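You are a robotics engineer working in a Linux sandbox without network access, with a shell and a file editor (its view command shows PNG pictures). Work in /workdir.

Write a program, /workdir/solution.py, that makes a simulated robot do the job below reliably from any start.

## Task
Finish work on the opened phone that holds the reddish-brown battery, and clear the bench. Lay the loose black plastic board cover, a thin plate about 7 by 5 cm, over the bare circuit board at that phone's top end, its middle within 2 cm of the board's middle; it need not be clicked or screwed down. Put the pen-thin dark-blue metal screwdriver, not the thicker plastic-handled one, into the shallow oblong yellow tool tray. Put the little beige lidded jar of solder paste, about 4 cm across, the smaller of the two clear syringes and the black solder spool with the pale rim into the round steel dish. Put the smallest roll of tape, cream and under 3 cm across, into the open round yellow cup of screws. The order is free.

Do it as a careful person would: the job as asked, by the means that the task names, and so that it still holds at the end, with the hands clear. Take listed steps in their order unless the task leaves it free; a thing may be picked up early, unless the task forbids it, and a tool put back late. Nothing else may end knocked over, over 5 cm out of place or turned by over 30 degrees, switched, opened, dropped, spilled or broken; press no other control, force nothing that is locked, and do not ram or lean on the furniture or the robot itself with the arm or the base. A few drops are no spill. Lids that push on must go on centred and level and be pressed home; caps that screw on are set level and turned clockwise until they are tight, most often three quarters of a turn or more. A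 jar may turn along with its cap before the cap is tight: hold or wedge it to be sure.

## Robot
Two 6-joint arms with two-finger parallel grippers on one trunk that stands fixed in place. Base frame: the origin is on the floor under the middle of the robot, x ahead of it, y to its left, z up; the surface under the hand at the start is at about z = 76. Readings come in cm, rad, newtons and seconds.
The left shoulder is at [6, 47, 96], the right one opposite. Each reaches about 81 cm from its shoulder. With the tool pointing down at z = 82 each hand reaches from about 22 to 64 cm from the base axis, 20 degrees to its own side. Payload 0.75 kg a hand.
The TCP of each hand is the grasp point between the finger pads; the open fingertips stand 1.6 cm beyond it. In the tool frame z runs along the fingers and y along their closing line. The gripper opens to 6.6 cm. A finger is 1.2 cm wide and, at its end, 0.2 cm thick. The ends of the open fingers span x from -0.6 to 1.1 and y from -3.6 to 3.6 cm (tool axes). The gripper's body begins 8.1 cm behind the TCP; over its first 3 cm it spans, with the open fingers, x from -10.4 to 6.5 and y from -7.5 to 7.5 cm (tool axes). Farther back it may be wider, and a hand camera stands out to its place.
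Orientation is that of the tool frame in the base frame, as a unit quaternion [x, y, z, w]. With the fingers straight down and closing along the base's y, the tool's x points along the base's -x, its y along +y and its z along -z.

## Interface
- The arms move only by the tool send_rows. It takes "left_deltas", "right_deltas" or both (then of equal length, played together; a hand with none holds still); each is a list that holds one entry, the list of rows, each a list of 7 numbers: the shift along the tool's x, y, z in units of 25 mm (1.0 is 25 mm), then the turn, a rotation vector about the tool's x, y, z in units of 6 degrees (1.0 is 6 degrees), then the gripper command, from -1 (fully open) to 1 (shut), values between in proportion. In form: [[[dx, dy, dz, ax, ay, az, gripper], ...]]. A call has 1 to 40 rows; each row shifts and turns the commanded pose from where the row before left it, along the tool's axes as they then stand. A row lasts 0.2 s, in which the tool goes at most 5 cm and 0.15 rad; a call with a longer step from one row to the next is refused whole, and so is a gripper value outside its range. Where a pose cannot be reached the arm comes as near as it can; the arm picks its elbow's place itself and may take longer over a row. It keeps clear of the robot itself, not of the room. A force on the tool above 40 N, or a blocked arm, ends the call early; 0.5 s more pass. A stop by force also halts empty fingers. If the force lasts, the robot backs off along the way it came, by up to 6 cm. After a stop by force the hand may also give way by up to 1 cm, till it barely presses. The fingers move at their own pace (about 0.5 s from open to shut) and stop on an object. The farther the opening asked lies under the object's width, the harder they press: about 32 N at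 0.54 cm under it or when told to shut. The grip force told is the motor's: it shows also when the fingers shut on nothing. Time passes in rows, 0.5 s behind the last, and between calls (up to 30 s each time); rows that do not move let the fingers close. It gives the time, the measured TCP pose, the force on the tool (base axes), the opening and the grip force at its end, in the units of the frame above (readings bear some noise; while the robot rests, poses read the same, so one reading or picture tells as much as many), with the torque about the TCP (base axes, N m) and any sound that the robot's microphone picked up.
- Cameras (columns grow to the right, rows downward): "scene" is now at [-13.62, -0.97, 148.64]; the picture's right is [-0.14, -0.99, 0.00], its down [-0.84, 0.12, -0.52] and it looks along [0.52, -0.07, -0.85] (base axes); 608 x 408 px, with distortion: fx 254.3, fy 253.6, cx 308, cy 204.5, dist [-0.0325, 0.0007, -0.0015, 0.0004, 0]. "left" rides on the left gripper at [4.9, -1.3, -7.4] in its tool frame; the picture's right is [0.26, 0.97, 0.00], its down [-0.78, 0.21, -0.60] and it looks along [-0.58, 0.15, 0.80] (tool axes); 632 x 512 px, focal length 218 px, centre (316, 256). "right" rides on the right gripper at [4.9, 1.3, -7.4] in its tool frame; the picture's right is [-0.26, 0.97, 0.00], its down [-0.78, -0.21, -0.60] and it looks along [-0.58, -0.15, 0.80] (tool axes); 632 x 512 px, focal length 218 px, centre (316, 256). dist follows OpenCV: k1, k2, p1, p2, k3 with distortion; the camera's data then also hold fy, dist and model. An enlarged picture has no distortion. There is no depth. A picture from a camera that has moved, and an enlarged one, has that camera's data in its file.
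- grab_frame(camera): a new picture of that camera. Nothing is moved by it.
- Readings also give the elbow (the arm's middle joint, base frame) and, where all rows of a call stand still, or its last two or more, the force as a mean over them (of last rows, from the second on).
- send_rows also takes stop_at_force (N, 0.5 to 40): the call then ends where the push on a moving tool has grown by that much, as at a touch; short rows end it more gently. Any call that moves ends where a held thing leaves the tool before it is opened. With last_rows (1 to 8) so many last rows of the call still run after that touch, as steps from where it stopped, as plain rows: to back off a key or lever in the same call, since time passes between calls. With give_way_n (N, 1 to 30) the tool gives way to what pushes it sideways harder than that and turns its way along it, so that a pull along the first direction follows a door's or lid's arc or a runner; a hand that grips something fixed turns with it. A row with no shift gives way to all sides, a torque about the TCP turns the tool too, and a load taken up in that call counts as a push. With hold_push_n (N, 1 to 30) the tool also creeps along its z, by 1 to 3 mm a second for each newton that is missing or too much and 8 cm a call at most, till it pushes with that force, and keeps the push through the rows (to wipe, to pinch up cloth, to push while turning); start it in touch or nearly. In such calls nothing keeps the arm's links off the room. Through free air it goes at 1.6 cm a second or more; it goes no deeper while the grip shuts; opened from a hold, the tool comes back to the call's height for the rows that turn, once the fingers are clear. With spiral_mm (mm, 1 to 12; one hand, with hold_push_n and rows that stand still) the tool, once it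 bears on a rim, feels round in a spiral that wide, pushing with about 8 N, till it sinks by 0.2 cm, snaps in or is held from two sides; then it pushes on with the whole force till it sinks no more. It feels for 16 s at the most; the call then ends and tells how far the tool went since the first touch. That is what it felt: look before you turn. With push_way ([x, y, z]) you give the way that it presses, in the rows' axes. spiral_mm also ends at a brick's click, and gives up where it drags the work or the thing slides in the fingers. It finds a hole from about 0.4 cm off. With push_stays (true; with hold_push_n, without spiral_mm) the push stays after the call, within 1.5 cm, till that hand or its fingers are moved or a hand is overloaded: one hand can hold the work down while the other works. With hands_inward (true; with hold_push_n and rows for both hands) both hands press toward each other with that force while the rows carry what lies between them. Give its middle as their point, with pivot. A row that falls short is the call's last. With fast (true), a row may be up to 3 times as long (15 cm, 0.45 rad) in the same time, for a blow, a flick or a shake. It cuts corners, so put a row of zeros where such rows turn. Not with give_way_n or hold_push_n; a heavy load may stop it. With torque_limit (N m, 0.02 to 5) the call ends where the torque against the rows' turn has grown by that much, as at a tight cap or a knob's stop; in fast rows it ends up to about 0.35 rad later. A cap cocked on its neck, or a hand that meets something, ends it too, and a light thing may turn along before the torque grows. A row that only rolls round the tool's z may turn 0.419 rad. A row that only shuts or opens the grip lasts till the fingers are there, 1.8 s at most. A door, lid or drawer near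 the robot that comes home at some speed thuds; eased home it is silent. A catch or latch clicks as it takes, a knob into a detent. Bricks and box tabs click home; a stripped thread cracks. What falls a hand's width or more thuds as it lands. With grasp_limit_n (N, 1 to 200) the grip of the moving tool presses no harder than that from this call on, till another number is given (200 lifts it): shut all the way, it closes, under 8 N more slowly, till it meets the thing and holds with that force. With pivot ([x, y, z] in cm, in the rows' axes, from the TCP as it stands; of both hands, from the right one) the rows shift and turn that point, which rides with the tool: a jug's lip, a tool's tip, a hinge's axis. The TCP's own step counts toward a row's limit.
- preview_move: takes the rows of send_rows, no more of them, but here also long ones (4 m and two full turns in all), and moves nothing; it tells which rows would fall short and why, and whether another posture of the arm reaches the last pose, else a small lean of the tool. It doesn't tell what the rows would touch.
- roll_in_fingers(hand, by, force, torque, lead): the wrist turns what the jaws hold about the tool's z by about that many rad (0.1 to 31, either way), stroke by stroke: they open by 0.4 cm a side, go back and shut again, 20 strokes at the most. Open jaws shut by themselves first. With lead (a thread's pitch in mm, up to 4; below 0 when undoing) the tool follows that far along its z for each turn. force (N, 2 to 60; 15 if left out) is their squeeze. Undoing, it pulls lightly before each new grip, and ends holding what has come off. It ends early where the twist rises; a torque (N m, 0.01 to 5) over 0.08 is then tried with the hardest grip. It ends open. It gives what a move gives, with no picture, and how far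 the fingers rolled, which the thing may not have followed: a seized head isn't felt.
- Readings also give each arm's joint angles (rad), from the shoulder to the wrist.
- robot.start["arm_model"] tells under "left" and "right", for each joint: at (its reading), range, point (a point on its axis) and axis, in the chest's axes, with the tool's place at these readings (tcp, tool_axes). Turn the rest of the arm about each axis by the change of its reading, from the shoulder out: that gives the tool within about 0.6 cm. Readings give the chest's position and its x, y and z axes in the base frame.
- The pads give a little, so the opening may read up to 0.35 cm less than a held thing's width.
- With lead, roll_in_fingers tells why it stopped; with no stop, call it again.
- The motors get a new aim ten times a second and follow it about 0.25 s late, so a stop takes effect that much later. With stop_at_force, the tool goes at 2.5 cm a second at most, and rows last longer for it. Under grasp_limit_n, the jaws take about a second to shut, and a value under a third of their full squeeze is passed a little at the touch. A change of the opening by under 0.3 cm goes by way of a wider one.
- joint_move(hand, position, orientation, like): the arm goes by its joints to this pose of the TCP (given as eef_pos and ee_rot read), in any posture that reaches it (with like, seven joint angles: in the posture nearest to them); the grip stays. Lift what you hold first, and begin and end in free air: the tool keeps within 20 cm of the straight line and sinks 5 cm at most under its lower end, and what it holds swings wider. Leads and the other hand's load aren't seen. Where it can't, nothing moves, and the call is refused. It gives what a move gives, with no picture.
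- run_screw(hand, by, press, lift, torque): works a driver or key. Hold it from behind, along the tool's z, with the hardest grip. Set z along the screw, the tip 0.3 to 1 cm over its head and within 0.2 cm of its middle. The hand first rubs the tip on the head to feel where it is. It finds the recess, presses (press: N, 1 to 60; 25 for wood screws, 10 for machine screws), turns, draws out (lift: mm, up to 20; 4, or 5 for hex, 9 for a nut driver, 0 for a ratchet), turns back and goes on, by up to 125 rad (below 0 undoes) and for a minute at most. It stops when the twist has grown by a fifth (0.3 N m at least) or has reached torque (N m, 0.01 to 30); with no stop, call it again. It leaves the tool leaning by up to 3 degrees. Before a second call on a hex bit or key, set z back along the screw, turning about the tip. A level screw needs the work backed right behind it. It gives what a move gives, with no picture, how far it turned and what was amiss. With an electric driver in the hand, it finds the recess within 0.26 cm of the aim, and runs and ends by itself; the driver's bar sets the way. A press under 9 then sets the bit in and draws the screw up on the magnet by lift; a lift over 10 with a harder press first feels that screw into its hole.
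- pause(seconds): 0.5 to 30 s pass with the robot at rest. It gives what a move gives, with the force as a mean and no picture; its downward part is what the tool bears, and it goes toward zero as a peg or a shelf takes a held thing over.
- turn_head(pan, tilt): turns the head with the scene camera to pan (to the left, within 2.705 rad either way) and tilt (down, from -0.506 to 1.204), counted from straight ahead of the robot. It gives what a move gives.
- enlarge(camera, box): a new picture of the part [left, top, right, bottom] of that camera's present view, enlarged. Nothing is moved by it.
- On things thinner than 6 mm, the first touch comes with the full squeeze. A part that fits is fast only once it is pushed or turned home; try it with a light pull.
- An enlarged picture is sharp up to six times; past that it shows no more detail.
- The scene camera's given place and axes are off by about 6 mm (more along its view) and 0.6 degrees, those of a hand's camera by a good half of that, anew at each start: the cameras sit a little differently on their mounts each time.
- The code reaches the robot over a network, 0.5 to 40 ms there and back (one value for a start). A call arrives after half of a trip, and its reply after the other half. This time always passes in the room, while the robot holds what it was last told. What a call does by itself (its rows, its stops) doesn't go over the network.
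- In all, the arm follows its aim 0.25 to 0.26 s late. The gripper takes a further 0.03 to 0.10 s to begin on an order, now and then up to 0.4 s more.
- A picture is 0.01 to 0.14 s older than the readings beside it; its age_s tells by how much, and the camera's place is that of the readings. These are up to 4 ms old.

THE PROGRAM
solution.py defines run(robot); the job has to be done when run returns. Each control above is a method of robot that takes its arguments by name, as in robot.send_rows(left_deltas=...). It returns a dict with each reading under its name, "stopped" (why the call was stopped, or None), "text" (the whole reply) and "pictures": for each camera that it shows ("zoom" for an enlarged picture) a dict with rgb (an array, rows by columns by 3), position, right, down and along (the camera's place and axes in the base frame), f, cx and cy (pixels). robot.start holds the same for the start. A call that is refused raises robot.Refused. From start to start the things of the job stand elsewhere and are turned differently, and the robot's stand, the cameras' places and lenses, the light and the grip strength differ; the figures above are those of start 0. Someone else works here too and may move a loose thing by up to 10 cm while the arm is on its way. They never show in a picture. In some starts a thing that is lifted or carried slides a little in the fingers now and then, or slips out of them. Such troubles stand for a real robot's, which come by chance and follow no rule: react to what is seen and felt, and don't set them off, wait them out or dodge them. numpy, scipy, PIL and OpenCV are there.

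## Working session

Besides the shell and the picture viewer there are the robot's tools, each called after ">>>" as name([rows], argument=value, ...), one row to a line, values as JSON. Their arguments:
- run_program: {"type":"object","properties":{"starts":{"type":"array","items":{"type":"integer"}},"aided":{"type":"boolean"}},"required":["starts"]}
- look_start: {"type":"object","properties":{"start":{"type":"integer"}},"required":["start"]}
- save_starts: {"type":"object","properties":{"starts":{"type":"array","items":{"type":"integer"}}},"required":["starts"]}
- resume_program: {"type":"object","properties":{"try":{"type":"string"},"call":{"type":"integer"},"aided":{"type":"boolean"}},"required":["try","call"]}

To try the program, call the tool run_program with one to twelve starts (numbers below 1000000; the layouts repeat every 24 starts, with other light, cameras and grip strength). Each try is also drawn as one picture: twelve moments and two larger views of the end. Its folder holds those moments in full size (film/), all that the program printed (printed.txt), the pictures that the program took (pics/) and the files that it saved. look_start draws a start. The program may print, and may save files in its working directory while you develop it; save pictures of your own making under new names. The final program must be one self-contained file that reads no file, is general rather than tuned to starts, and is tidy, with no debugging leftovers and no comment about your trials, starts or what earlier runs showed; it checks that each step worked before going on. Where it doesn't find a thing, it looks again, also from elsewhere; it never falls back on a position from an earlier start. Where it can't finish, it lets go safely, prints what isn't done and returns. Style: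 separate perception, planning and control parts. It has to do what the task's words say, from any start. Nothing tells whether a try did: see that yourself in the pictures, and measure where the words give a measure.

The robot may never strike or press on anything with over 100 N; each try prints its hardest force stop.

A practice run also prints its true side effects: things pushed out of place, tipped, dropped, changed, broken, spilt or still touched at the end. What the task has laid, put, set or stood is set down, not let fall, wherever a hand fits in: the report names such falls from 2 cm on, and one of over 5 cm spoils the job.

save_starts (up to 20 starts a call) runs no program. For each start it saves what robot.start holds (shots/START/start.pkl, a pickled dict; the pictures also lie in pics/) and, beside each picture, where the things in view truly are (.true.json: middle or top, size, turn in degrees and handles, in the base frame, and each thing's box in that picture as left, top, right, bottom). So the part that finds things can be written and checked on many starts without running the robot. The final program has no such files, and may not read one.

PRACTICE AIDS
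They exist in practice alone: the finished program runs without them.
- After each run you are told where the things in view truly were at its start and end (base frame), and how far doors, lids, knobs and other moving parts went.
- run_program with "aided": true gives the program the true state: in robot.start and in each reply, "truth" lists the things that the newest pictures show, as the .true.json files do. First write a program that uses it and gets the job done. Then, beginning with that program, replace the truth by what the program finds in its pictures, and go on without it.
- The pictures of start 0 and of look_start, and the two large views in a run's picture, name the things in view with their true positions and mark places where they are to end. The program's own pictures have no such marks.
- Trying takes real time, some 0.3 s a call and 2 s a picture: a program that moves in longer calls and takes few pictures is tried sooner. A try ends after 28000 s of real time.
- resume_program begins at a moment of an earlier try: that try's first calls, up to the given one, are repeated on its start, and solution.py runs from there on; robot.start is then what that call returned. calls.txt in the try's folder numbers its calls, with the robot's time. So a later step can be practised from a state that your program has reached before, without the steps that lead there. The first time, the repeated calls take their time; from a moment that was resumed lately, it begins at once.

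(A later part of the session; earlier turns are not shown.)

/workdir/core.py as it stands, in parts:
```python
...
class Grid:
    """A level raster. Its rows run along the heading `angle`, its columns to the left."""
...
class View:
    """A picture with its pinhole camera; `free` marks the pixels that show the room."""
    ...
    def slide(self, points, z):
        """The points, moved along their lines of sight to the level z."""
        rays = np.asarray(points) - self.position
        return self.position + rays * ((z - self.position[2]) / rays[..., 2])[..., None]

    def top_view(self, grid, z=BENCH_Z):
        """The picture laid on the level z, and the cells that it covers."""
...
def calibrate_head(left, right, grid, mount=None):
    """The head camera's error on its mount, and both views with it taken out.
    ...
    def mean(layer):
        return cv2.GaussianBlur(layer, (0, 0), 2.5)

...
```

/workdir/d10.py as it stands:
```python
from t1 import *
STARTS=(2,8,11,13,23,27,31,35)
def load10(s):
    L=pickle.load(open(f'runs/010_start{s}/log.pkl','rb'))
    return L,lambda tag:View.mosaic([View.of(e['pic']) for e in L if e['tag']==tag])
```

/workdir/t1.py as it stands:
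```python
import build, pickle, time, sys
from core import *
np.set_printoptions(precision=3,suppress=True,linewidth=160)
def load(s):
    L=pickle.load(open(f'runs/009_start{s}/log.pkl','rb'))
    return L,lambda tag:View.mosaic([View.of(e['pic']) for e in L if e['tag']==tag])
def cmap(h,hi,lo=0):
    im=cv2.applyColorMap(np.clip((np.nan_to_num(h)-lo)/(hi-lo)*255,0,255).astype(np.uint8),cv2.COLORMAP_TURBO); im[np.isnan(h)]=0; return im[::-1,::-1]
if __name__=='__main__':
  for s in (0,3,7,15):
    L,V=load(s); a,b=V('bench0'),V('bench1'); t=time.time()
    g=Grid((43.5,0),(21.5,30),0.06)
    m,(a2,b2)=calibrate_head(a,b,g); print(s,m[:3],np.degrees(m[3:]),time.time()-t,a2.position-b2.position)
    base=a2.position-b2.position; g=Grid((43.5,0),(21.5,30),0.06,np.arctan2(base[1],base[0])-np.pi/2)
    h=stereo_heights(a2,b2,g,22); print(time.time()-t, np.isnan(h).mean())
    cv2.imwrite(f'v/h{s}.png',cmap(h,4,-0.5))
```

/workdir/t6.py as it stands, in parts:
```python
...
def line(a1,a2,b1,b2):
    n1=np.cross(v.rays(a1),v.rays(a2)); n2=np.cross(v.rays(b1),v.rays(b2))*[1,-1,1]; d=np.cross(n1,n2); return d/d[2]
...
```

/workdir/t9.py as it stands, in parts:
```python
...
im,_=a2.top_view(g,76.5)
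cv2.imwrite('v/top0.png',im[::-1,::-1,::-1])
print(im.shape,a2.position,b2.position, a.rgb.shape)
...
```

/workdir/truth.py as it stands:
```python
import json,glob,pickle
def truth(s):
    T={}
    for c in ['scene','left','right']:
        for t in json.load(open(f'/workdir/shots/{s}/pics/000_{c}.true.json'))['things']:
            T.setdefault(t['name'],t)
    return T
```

View /workdir/v/a.png

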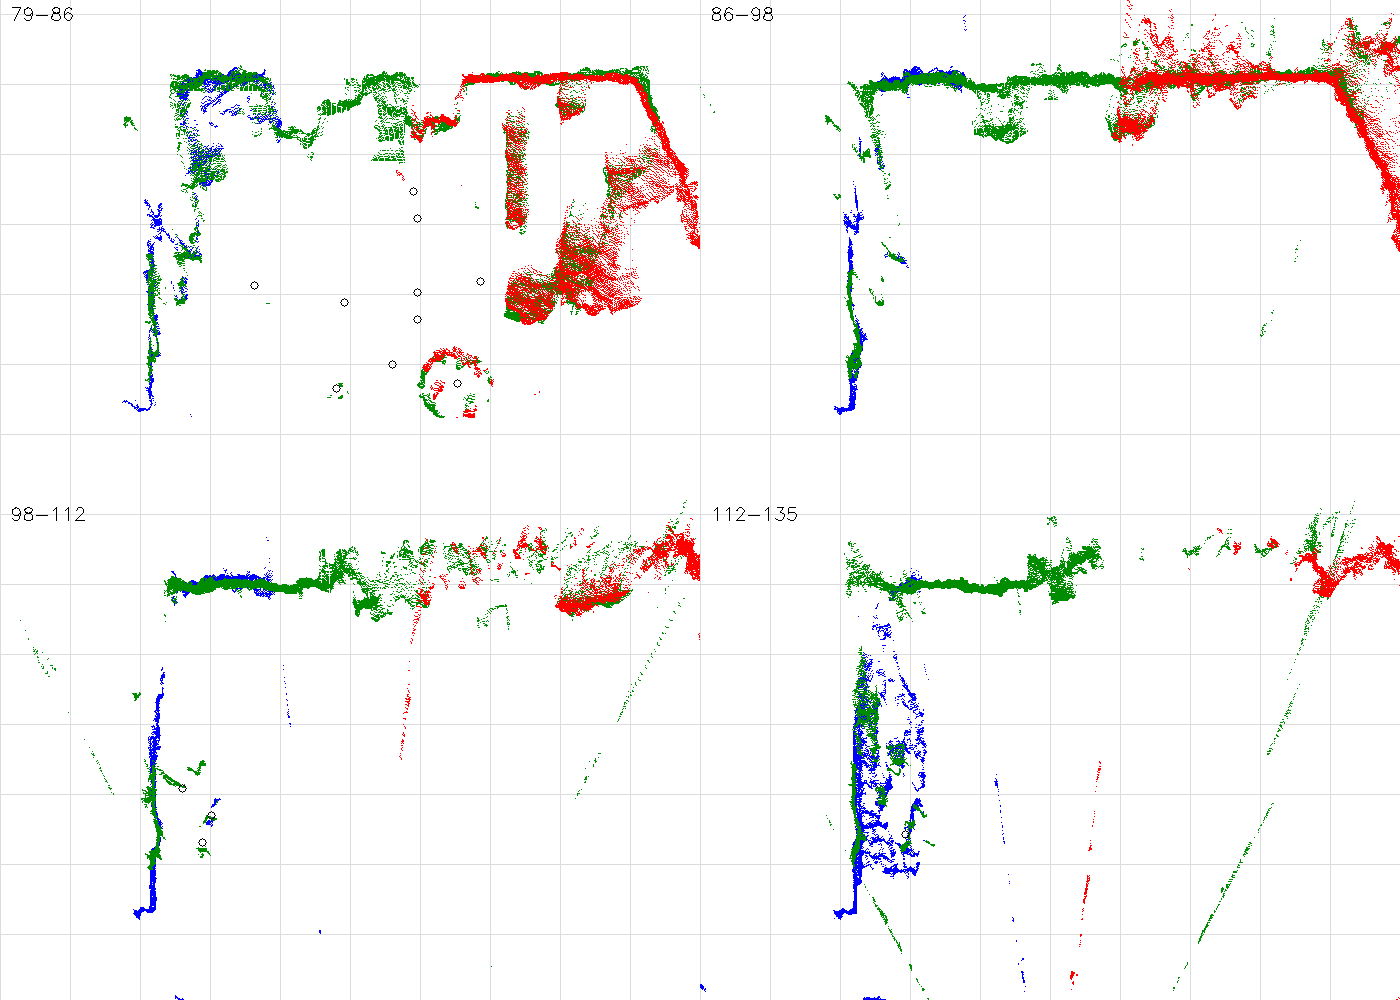

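```bash
cd /workdir
cat > t12.py <<'E'
from d10 import *
from truth import truth
out={}
for s in (0,3,7,15)+STARTS:
    L,V=(load if s in (0,3,7,15) else load10)(s); a,b=V('bench0'),V('bench1')
    m,(a,b)=calibrate_head(a,b,Grid((43.5,0),(21.5,30),0.06))
    out[s]=[(v.rgb,v.lens,v.pose,v.free) for v in (a,b)]
pickle.dump(out,open('v/pairs.pkl','wb'))
ims=[]
for s,(a,b) in out.items():
    a=View(*a); T=truth(s); off=T['board cover']['centre'][1]-4
    im,seen=a.top_view(Grid((42,5+off),(20,27),0.12)); 
    px=im[seen].astype(float); g=px.min(1); w=np.median(px[g>np.percentile(g,97)],0)
    print(s,w,np.median(px,0),np.percentile(px.max(1),2), (px.max(1)>=254).mean().round(4), sorted(set(T)-set(truth(0))))
    ims.append(im[::-1,::-1,::-1])
cv2.imwrite('v/a.png',np.vstack([np.hstack(ims[i:i+4]) for i in (0,4,8)]))
E
python3 t12.py
```

```text
0 [248. 225. 203.] [93. 71. 50.] 30.0 0.007 []
3 [255. 255. 247.] [116.  93.  65.] 38.0 0.0503 ['neckband earphones', 'small syringe']
7 [nan nan nan] [243. 202. 143.] 100.0 0.3538 ['flux tub', 'lid', 'station power switch']
15 [228. 220. 209.] [81. 68. 51.] 25.0 0.0001 ['lid', 'neckband earphones', 'small syringe']
2 [255. 249. 217.] [120.  83.  56.] 42.0 0.0452 ['neckband earphones', 'small syringe']
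8 [241. 222. 195.] [92. 69. 46.] 28.0 0.0009 ['5000 mAh phone battery', 'lid', 'small syringe']
11 [252. 244. 228.] [100.  79.  57.] 32.0 0.0112 ['flux tub', 'keypad phone', 'lid', 'open charger box', 'small syringe']
13 [249. 241. 230.] [94. 77. 58.] 30.0 0.0145 ['neckband earphones']
23 [239. 233. 220.] [91. 74. 53.] 31.0 0.0002 ['neckband earphones', 'small syringe']
27 [252. 233. 209.] [101.  74.  51.] 31.0 0.0116 ['lid', 'neckband earphones', 'small syringe']
31 [255. 250. 237.] [110.  84.  61.] 36.0 0.0382 ['neckband earphones', 'small syringe']
35 [249. 233. 215.] [94. 73. 52.] 32.0 0.0062 ['lid', 'neckband earphones', 'small syringe']
numpy/_core/fromnumeric.py:3860: RuntimeWarning: Mean of empty slice.
  return _methods._mean(a, axis=axis, dtype=dtype,
numpy/_core/_methods.py:136: RuntimeWarning: invalid value encountered in divide
  ret = um.true_divide(
```

View /workdir/v/a.png

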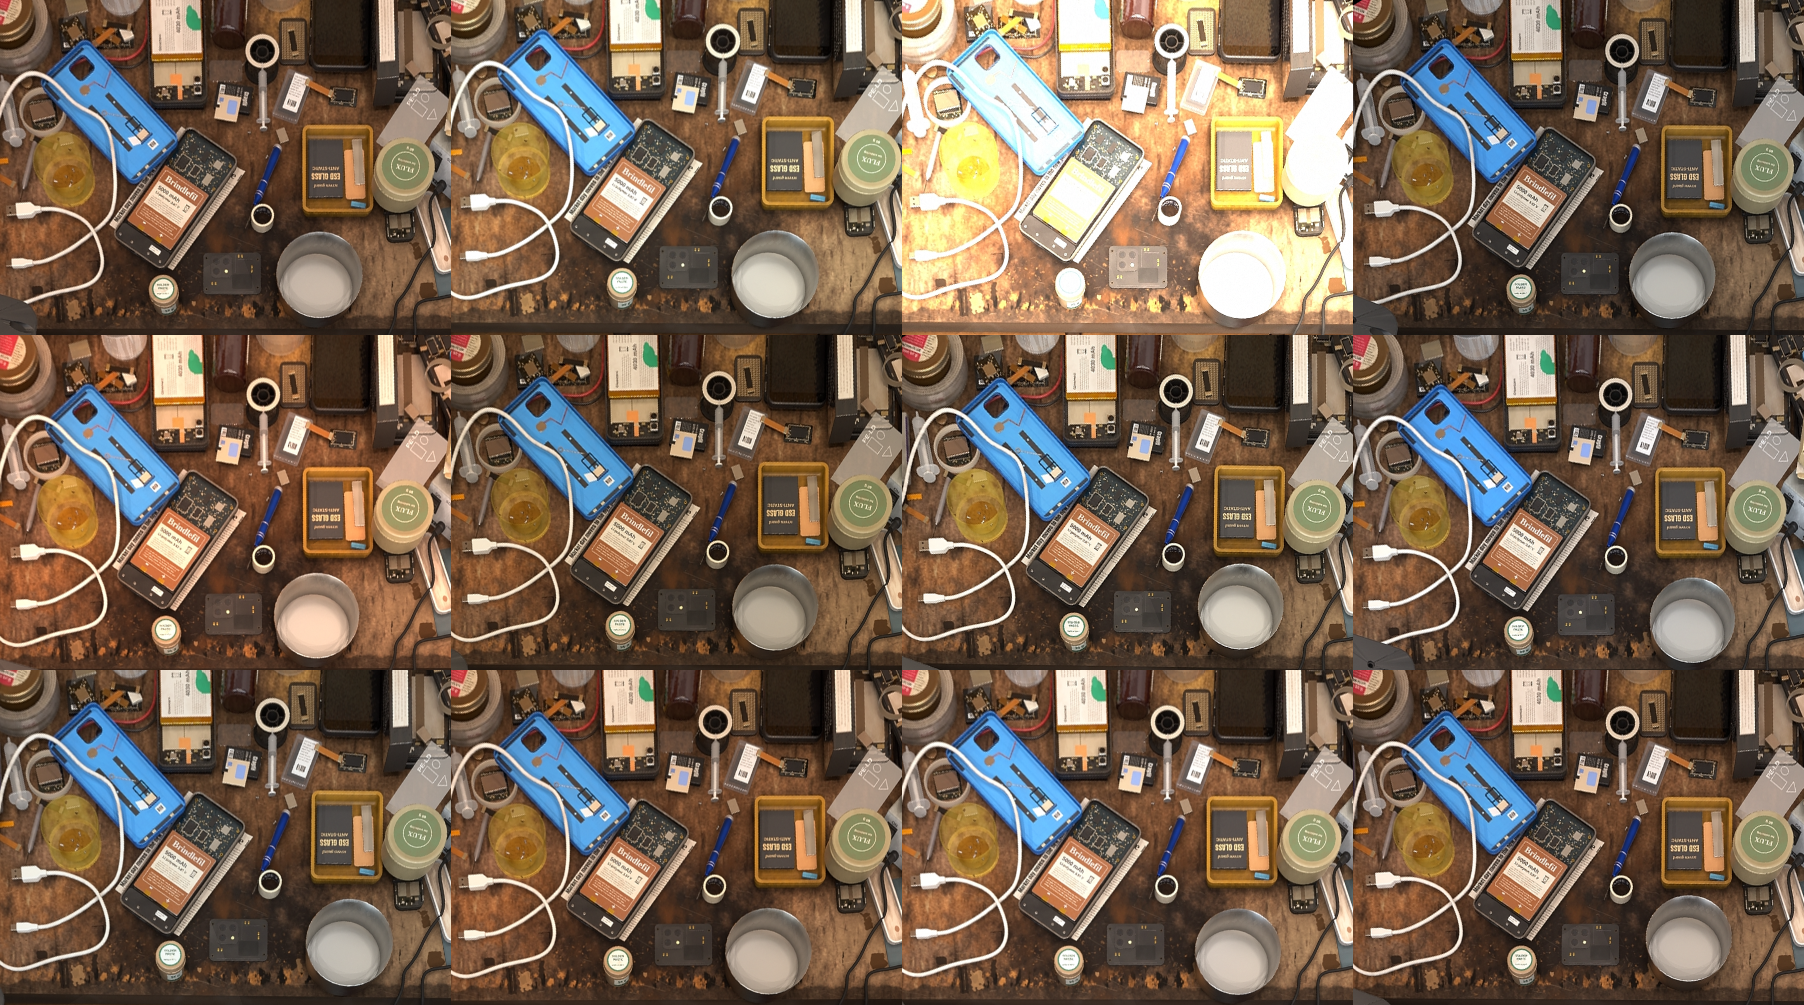

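```bash
cd /workdir && python3 - <<'E'
from d10 import *
from truth import truth
for s in range(40):
    r=pickle.load(open(f'shots/{s}/start.pkl','rb')); o=[]
    off=truth(s)['board cover']['centre'][1]-4
    for c in ('scene','left','right'):
        v=View.of(r['pictures'][c]); im,seen=v.top_view(Grid((42,5+off),(18,20),0.3)); px=im[seen]
        o.append((np.median(px,0).astype(int).tolist(),round(float((px.max(1)>=254).mean()),2)))
    print(s,o)
L,V=load(7)
print([(e['tag'],e['cam'],int(np.median(e['pic']['rgb'])),round(float((e['pic']['rgb'].max(2)>=254).mean()),2)) for e in L][:30])
E
```

```text
0 [([89, 69, 50], 0.0), ([65, 53, 40], 0.0), ([75, 60, 48], 0.0)]
1 [([81, 70, 52], 0.0), ([66, 58, 46], 0.0), ([86, 76, 63], 0.04)]
2 [([106, 77, 55], 0.02), ([65, 53, 42], 0.0), ([73, 54, 44], 0.0)]
3 [([106, 88, 64], 0.0), ([82, 66, 49], 0.0), ([89, 78, 57], 0.0)]
4 [([74, 61, 44], 0.0), ([67, 55, 39], 0.0), ([80, 57, 43], 0.01)]
5 [([81, 66, 49], 0.0), ([71, 58, 50], 0.0), ([77, 64, 54], 0.01)]
6 [([78, 64, 48], 0.0), ([49, 43, 38], 0.0), ([60, 49, 40], 0.0)]
7 [([231, 201, 147], 0.31), ([77, 66, 51], 0.0), ([68, 55, 40], 0.0)]
8 [([71, 56, 38], 0.0), ([73, 60, 41], 0.0), ([69, 55, 42], 0.0)]
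9 [([74, 59, 39], 0.0), ([81, 70, 53], 0.0), ([68, 55, 41], 0.0)]
10 [([68, 58, 45], 0.0), ([59, 51, 39], 0.0), ([65, 49, 37], 0.0)]
11 [([71, 59, 43], 0.0), ([75, 66, 60], 0.01), ([80, 65, 56], 0.03)]
12 [([77, 60, 45], 0.0), ([97, 75, 61], 0.04), ([65, 48, 37], 0.01)]
13 [([85, 71, 54], 0.0), ([72, 58, 46], 0.01), ([88, 72, 54], 0.03)]
14 [([86, 76, 61], 0.0), ([74, 62, 48], 0.0), ([73, 60, 51], 0.03)]
15 [([73, 63, 48], 0.0), ([73, 64, 54], 0.0), ([69, 59, 50], 0.0)]
16 [([82, 68, 54], 0.0), ([78, 67, 61], 0.01), ([82, 68, 59], 0.01)]
17 [([83, 67, 49], 0.0), ([89, 72, 57], 0.01), ([71, 53, 39], 0.0)]
18 [([89, 73, 53], 0.0), ([99, 81, 62], 0.03), ([67, 57, 44], 0.0)]
19 [([90, 70, 49], 0.0), ([77, 63, 49], 0.0), ([74, 61, 46], 0.01)]
20 [([88, 73, 55], 0.0), ([122, 105, 81], 0.1), ([86, 71, 58], 0.03)]
21 [([84, 70, 51], 0.0), ([65, 58, 50], 0.0), ([62, 49, 43], 0.0)]
22 [([68, 56, 42], 0.0), ([63, 55, 39], 0.0), ([73, 56, 40], 0.0)]
23 [([85, 71, 52], 0.0), ([89, 73, 54], 0.01), ([71, 52, 41], 0.0)]
24 [([84, 68, 49], 0.0), ([80, 68, 57], 0.0), ([74, 58, 48], 0.0)]
25 [([76, 64, 48], 0.0), ([66, 55, 40], 0.0), ([67, 53, 42], 0.03)]
26 [([84, 70, 53], 0.0), ([71, 61, 51], 0.0), ([65, 52, 41], 0.0)]
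27 [([89, 69, 48], 0.0), ([70, 61, 45], 0.0), ([91, 72, 53], 0.04)]
28 [([94, 74, 51], 0.0), ([85, 67, 47], 0.0), ([105, 81, 60], 0.06)]
29 [([69, 56, 41], 0.0), ([55, 45, 34], 0.0), ([72, 59, 48], 0.03)]
30 [([105, 86, 61], 0.01), ([81, 65, 51], 0.01), ([83, 62, 44], 0.01)]
31 [([99, 80, 59], 0.01), ([84, 68, 53], 0.01), ([89, 67, 47], 0.02)]
32 [([89, 73, 51], 0.0), ([68, 60, 46], 0.0), ([72, 59, 45], 0.0)]
33 [([84, 73, 58], 0.0), ([76, 64, 53], 0.0), ([61, 50, 44], 0.0)]
34 [([75, 63, 48], 0.0), ([79, 67, 53], 0.0), ([83, 65, 54], 0.01)]
35 [([83, 66, 49], 0.0), ([88, 70, 59], 0.01), ([79, 64, 50], 0.02)]
36 [([101, 80, 59], 0.0), ([90, 73, 55], 0.01), ([65, 50, 40], 0.0)]
37 [([81, 67, 47], 0.0), ([66, 57, 44], 0.0), ([62, 49, 38], 0.01)]
38 [([76, 59, 43], 0.0), ([78, 60, 47], 0.0), ([74, 57, 44], 0.0)]
39 [([98, 85, 64], 0.01), ([100, 86, 69], 0.05), ([86, 67, 50], 0.03)]
[('bench0_full', 'scene', 235, 0.46), ('bench0', 'scene', 205, 0.43), ('bench0', 'scene', 183, 0.03), ('bench0', 'scene', 224, 0.5), ('bench0', 'scene', 187, 0.36), ('bench1_full', 'scene', 221, 0.43), ('bench1', 'scene', 236, 0.54), ('bench1', 'scene', 162, 0.27), ('bench1', 'scene', 207, 0.43), ('bench1', 'scene', 175, 0.04), ('room00_full', 'scene', 254, 0.6), ('room00', 'scene', 240, 0.49), ('room01_full', 'scene', 254, 0.62), ('room01', 'scene', 247, 0.49), ('room10_full', 'scene', 254, 0.63), ('room10', 'scene', 252, 0.58), ('room11_full', 'scene', 253, 0.59), ('room11', 'scene', 251, 0.56), ('room20_full', 'scene', 253, 0.6), ('room20', 'scene', 252, 0.51), ('room21_full', 'scene', 254, 0.57), ('room21', 'scene', 252, 0.5), ('hand', 'right', 50, 0.01), ('tips', 'right', 47, 0.0), ('hand', 'right', 41, 0.0), ('hand', 'right', 38, 0.0), ('hand', 'right', 35, 0.0), ('hand', 'right', 47, 0.0),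 ('hand', 'right', 43, 0.0), ('tips', 'right', 37, 0.0)]
```

```bash
cd /workdir && python3 - <<'E'
from d10 import *
ims=[pickle.load(open(f'shots/{s}/start.pkl','rb'))['pictures']['scene']['rgb'] for s in (7,31)]
P=pickle.load(open('v/pairs.pkl','rb'))
b=[View(*v).top_view(Grid((40,0),(19,24),0.08))[0][::-1,::-1] for v in P[7]]
b=cv2.resize(np.hstack(b),(1216,480))
cv2.imwrite('v/a.png',np.vstack([np.hstack(ims),b])[...,::-1])
E
```

```text
(no output)
```

View /workdir/v/a.png

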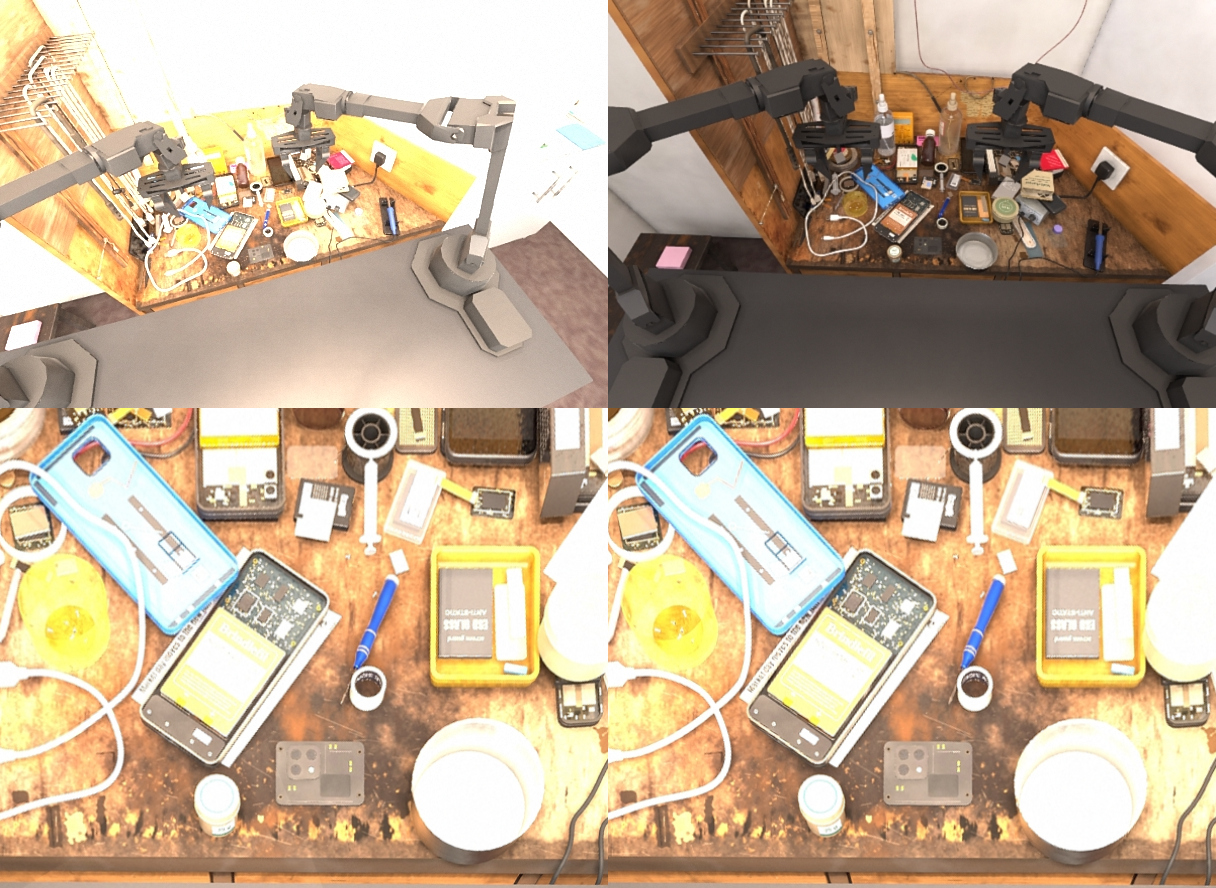

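```bash
cd /workdir && python3 - <<'E'
from d10 import *
from truth import truth
P=pickle.load(open('v/pairs.pkl','rb'))
for s in P:
    a=View(*P[s][0]); im,seen=a.top_view(Grid((44,0),(20,28),0.12)); print(s,np.percentile(im[seen],30,axis=0),end='; ')
im=cv2.imread('v/top0.png')[...,::-1]
pts=dict(cover=(660,990),cover2=(765,1000),cover3=(770,940),battery=(560,860),battery2=(510,690),label=(500,790),board=(620,610),board2=(690,690),bottom=(440,890),blue=(835,660),blue2=(803,740),cap=(857,597),tape=(811,774),tape_wall=(811,845),tape_in=(811,808),spool=(770,310),spool_in=(811,312),spool_side=(775,380),jarbeige=(480,1020),jargreen=(490,1020),jarwhite=(520,1045),syr=(812,400),syr2=(806,480),syr3=(814,480),flange=(800,520),dish=(980,1000),dishwall=(980,890),dishwall2=(868,980),tray=(935,680),tray2=(1030,540),trayin=(1000,775),cup=(170,620),cup2=(220,690),cup3=(260,620),cup4=(280,720),pack=(1000,610),back=(300,450),backrim=(560,580),wood=(750,800),wood2=(900,620),cable=(370,650))
print()
for k,(x,y) in pts.items(): print(k,np.median(im[y-2:y+3,x-2:x+3].reshape(-1,3),0),end=' | ')
v=View.of(pickle.load(open('shots/31/start.pkl','rb'))['pictures']['scene']); print(); print(v.hit([[308,277],[200,275]],83.3),v.hit([[308,277]],81.3))
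a=View(*P[0][0])
def crop(c,z,yaw,half=(6,4)):
    g=Grid(c,half,0.02,np.radians(yaw)); t=np.ascontiguousarray(a.top_view(g,76+z)[0][::-1,::-1]); t=(255*(t/255.)**.75).astype(np.uint8)
    for i in range(-half[0],half[0]+1): cv2.line(t,(0,(half[0]+i)*50),(12,(half[0]+i)*50),(0,255,0)); cv2.putText(t,str(-i),(14,(half[0]+i)*50+4),0,.4,(0,255,0))
    for i in range(-half[1],half[1]+1): cv2.line(t,((half[1]+i)*50,0),((half[1]+i)*50,12),(0,255,0))
    return t
f=lambda x,y:a.slide(np.array([68-y*.04,33-x*.04,76.5]),76)
cv2.imwrite('v/a.png',np.hstack([crop(a.slide(f(815,715),76.5),.5,-22,(6,2)),crop(a.slide(f(812,455),77.5),1.5,2,(6,3)),crop(a.slide(f(1035,662),77.4),1.4,0,(6,5)),crop(a.slide(f(213,638),79.4),3.4,0,(6,5)),crop(a.slide(f(517,1021),78.9),2.9,0,(6,2))])[...,::-1])
E
```

```text
0 [71. 53. 36.]; 3 [87. 68. 47.]; 7 [204. 159. 113.]; 15 [62. 50. 37.]; 2 [90. 61. 40.]; 8 [69. 51. 33.]; 11 [75. 59. 41.]; 13 [70. 55. 41.]; 23 [70.  55.2 39. ]; 27 [75. 54. 35.]; 31 [83. 64. 45.]; 35 [72. 54. 38.]; 
cover [70. 61. 56.] | cover2 [59. 52. 48.] | cover3 [60. 51. 46.] | battery [169. 101.  64.] | battery2 [177. 111.  76.] | label [251. 225. 196.] | board [61. 59. 52.] | board2 [57. 58. 54.] | bottom [60. 52. 46.] | blue [ 22.  48. 119.] | blue2 [123. 122. 163.] | cap [196. 177. 175.] | tape [202. 180. 154.] | tape_wall [144. 129. 112.] | tape_in [42. 29. 21.] | spool [228. 195. 167.] | spool_in [23. 20. 17.] | spool_side [30. 23. 18.] | jarbeige [172. 146. 109.] | jargreen [254. 237. 210.] | jarwhite [255. 254. 231.] | syr [159. 143. 133.] | syr2 [153. 133. 122.] | syr3 [233. 210. 195.] | flange [133. 118. 110.] | dish [199. 183. 167.] | dishwall [113. 102.  93.] | dishwall2 [102.  92.  81.] | tray [194. 130.  46.] | tray2 [201. 141.  67.] | trayin [138.  89.  32.] | cup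 [154. 113.  48.] | cup2 [145.  89.  27.] | cup3 [154. 116.  51.] | cup4 [134.  99.  36.] | pack [79. 71. 66.] | back [ 82. 159. 223.] | backrim [64. 66. 76.] | wood [84. 59. 44.] | wood2 [89. 55. 33.] | cable [252. 232. 213.] | 
[[17.506  1.163 83.3  ]
 [17.202 24.22  83.3  ]] [[18.427  1.191 81.3  ]]
```

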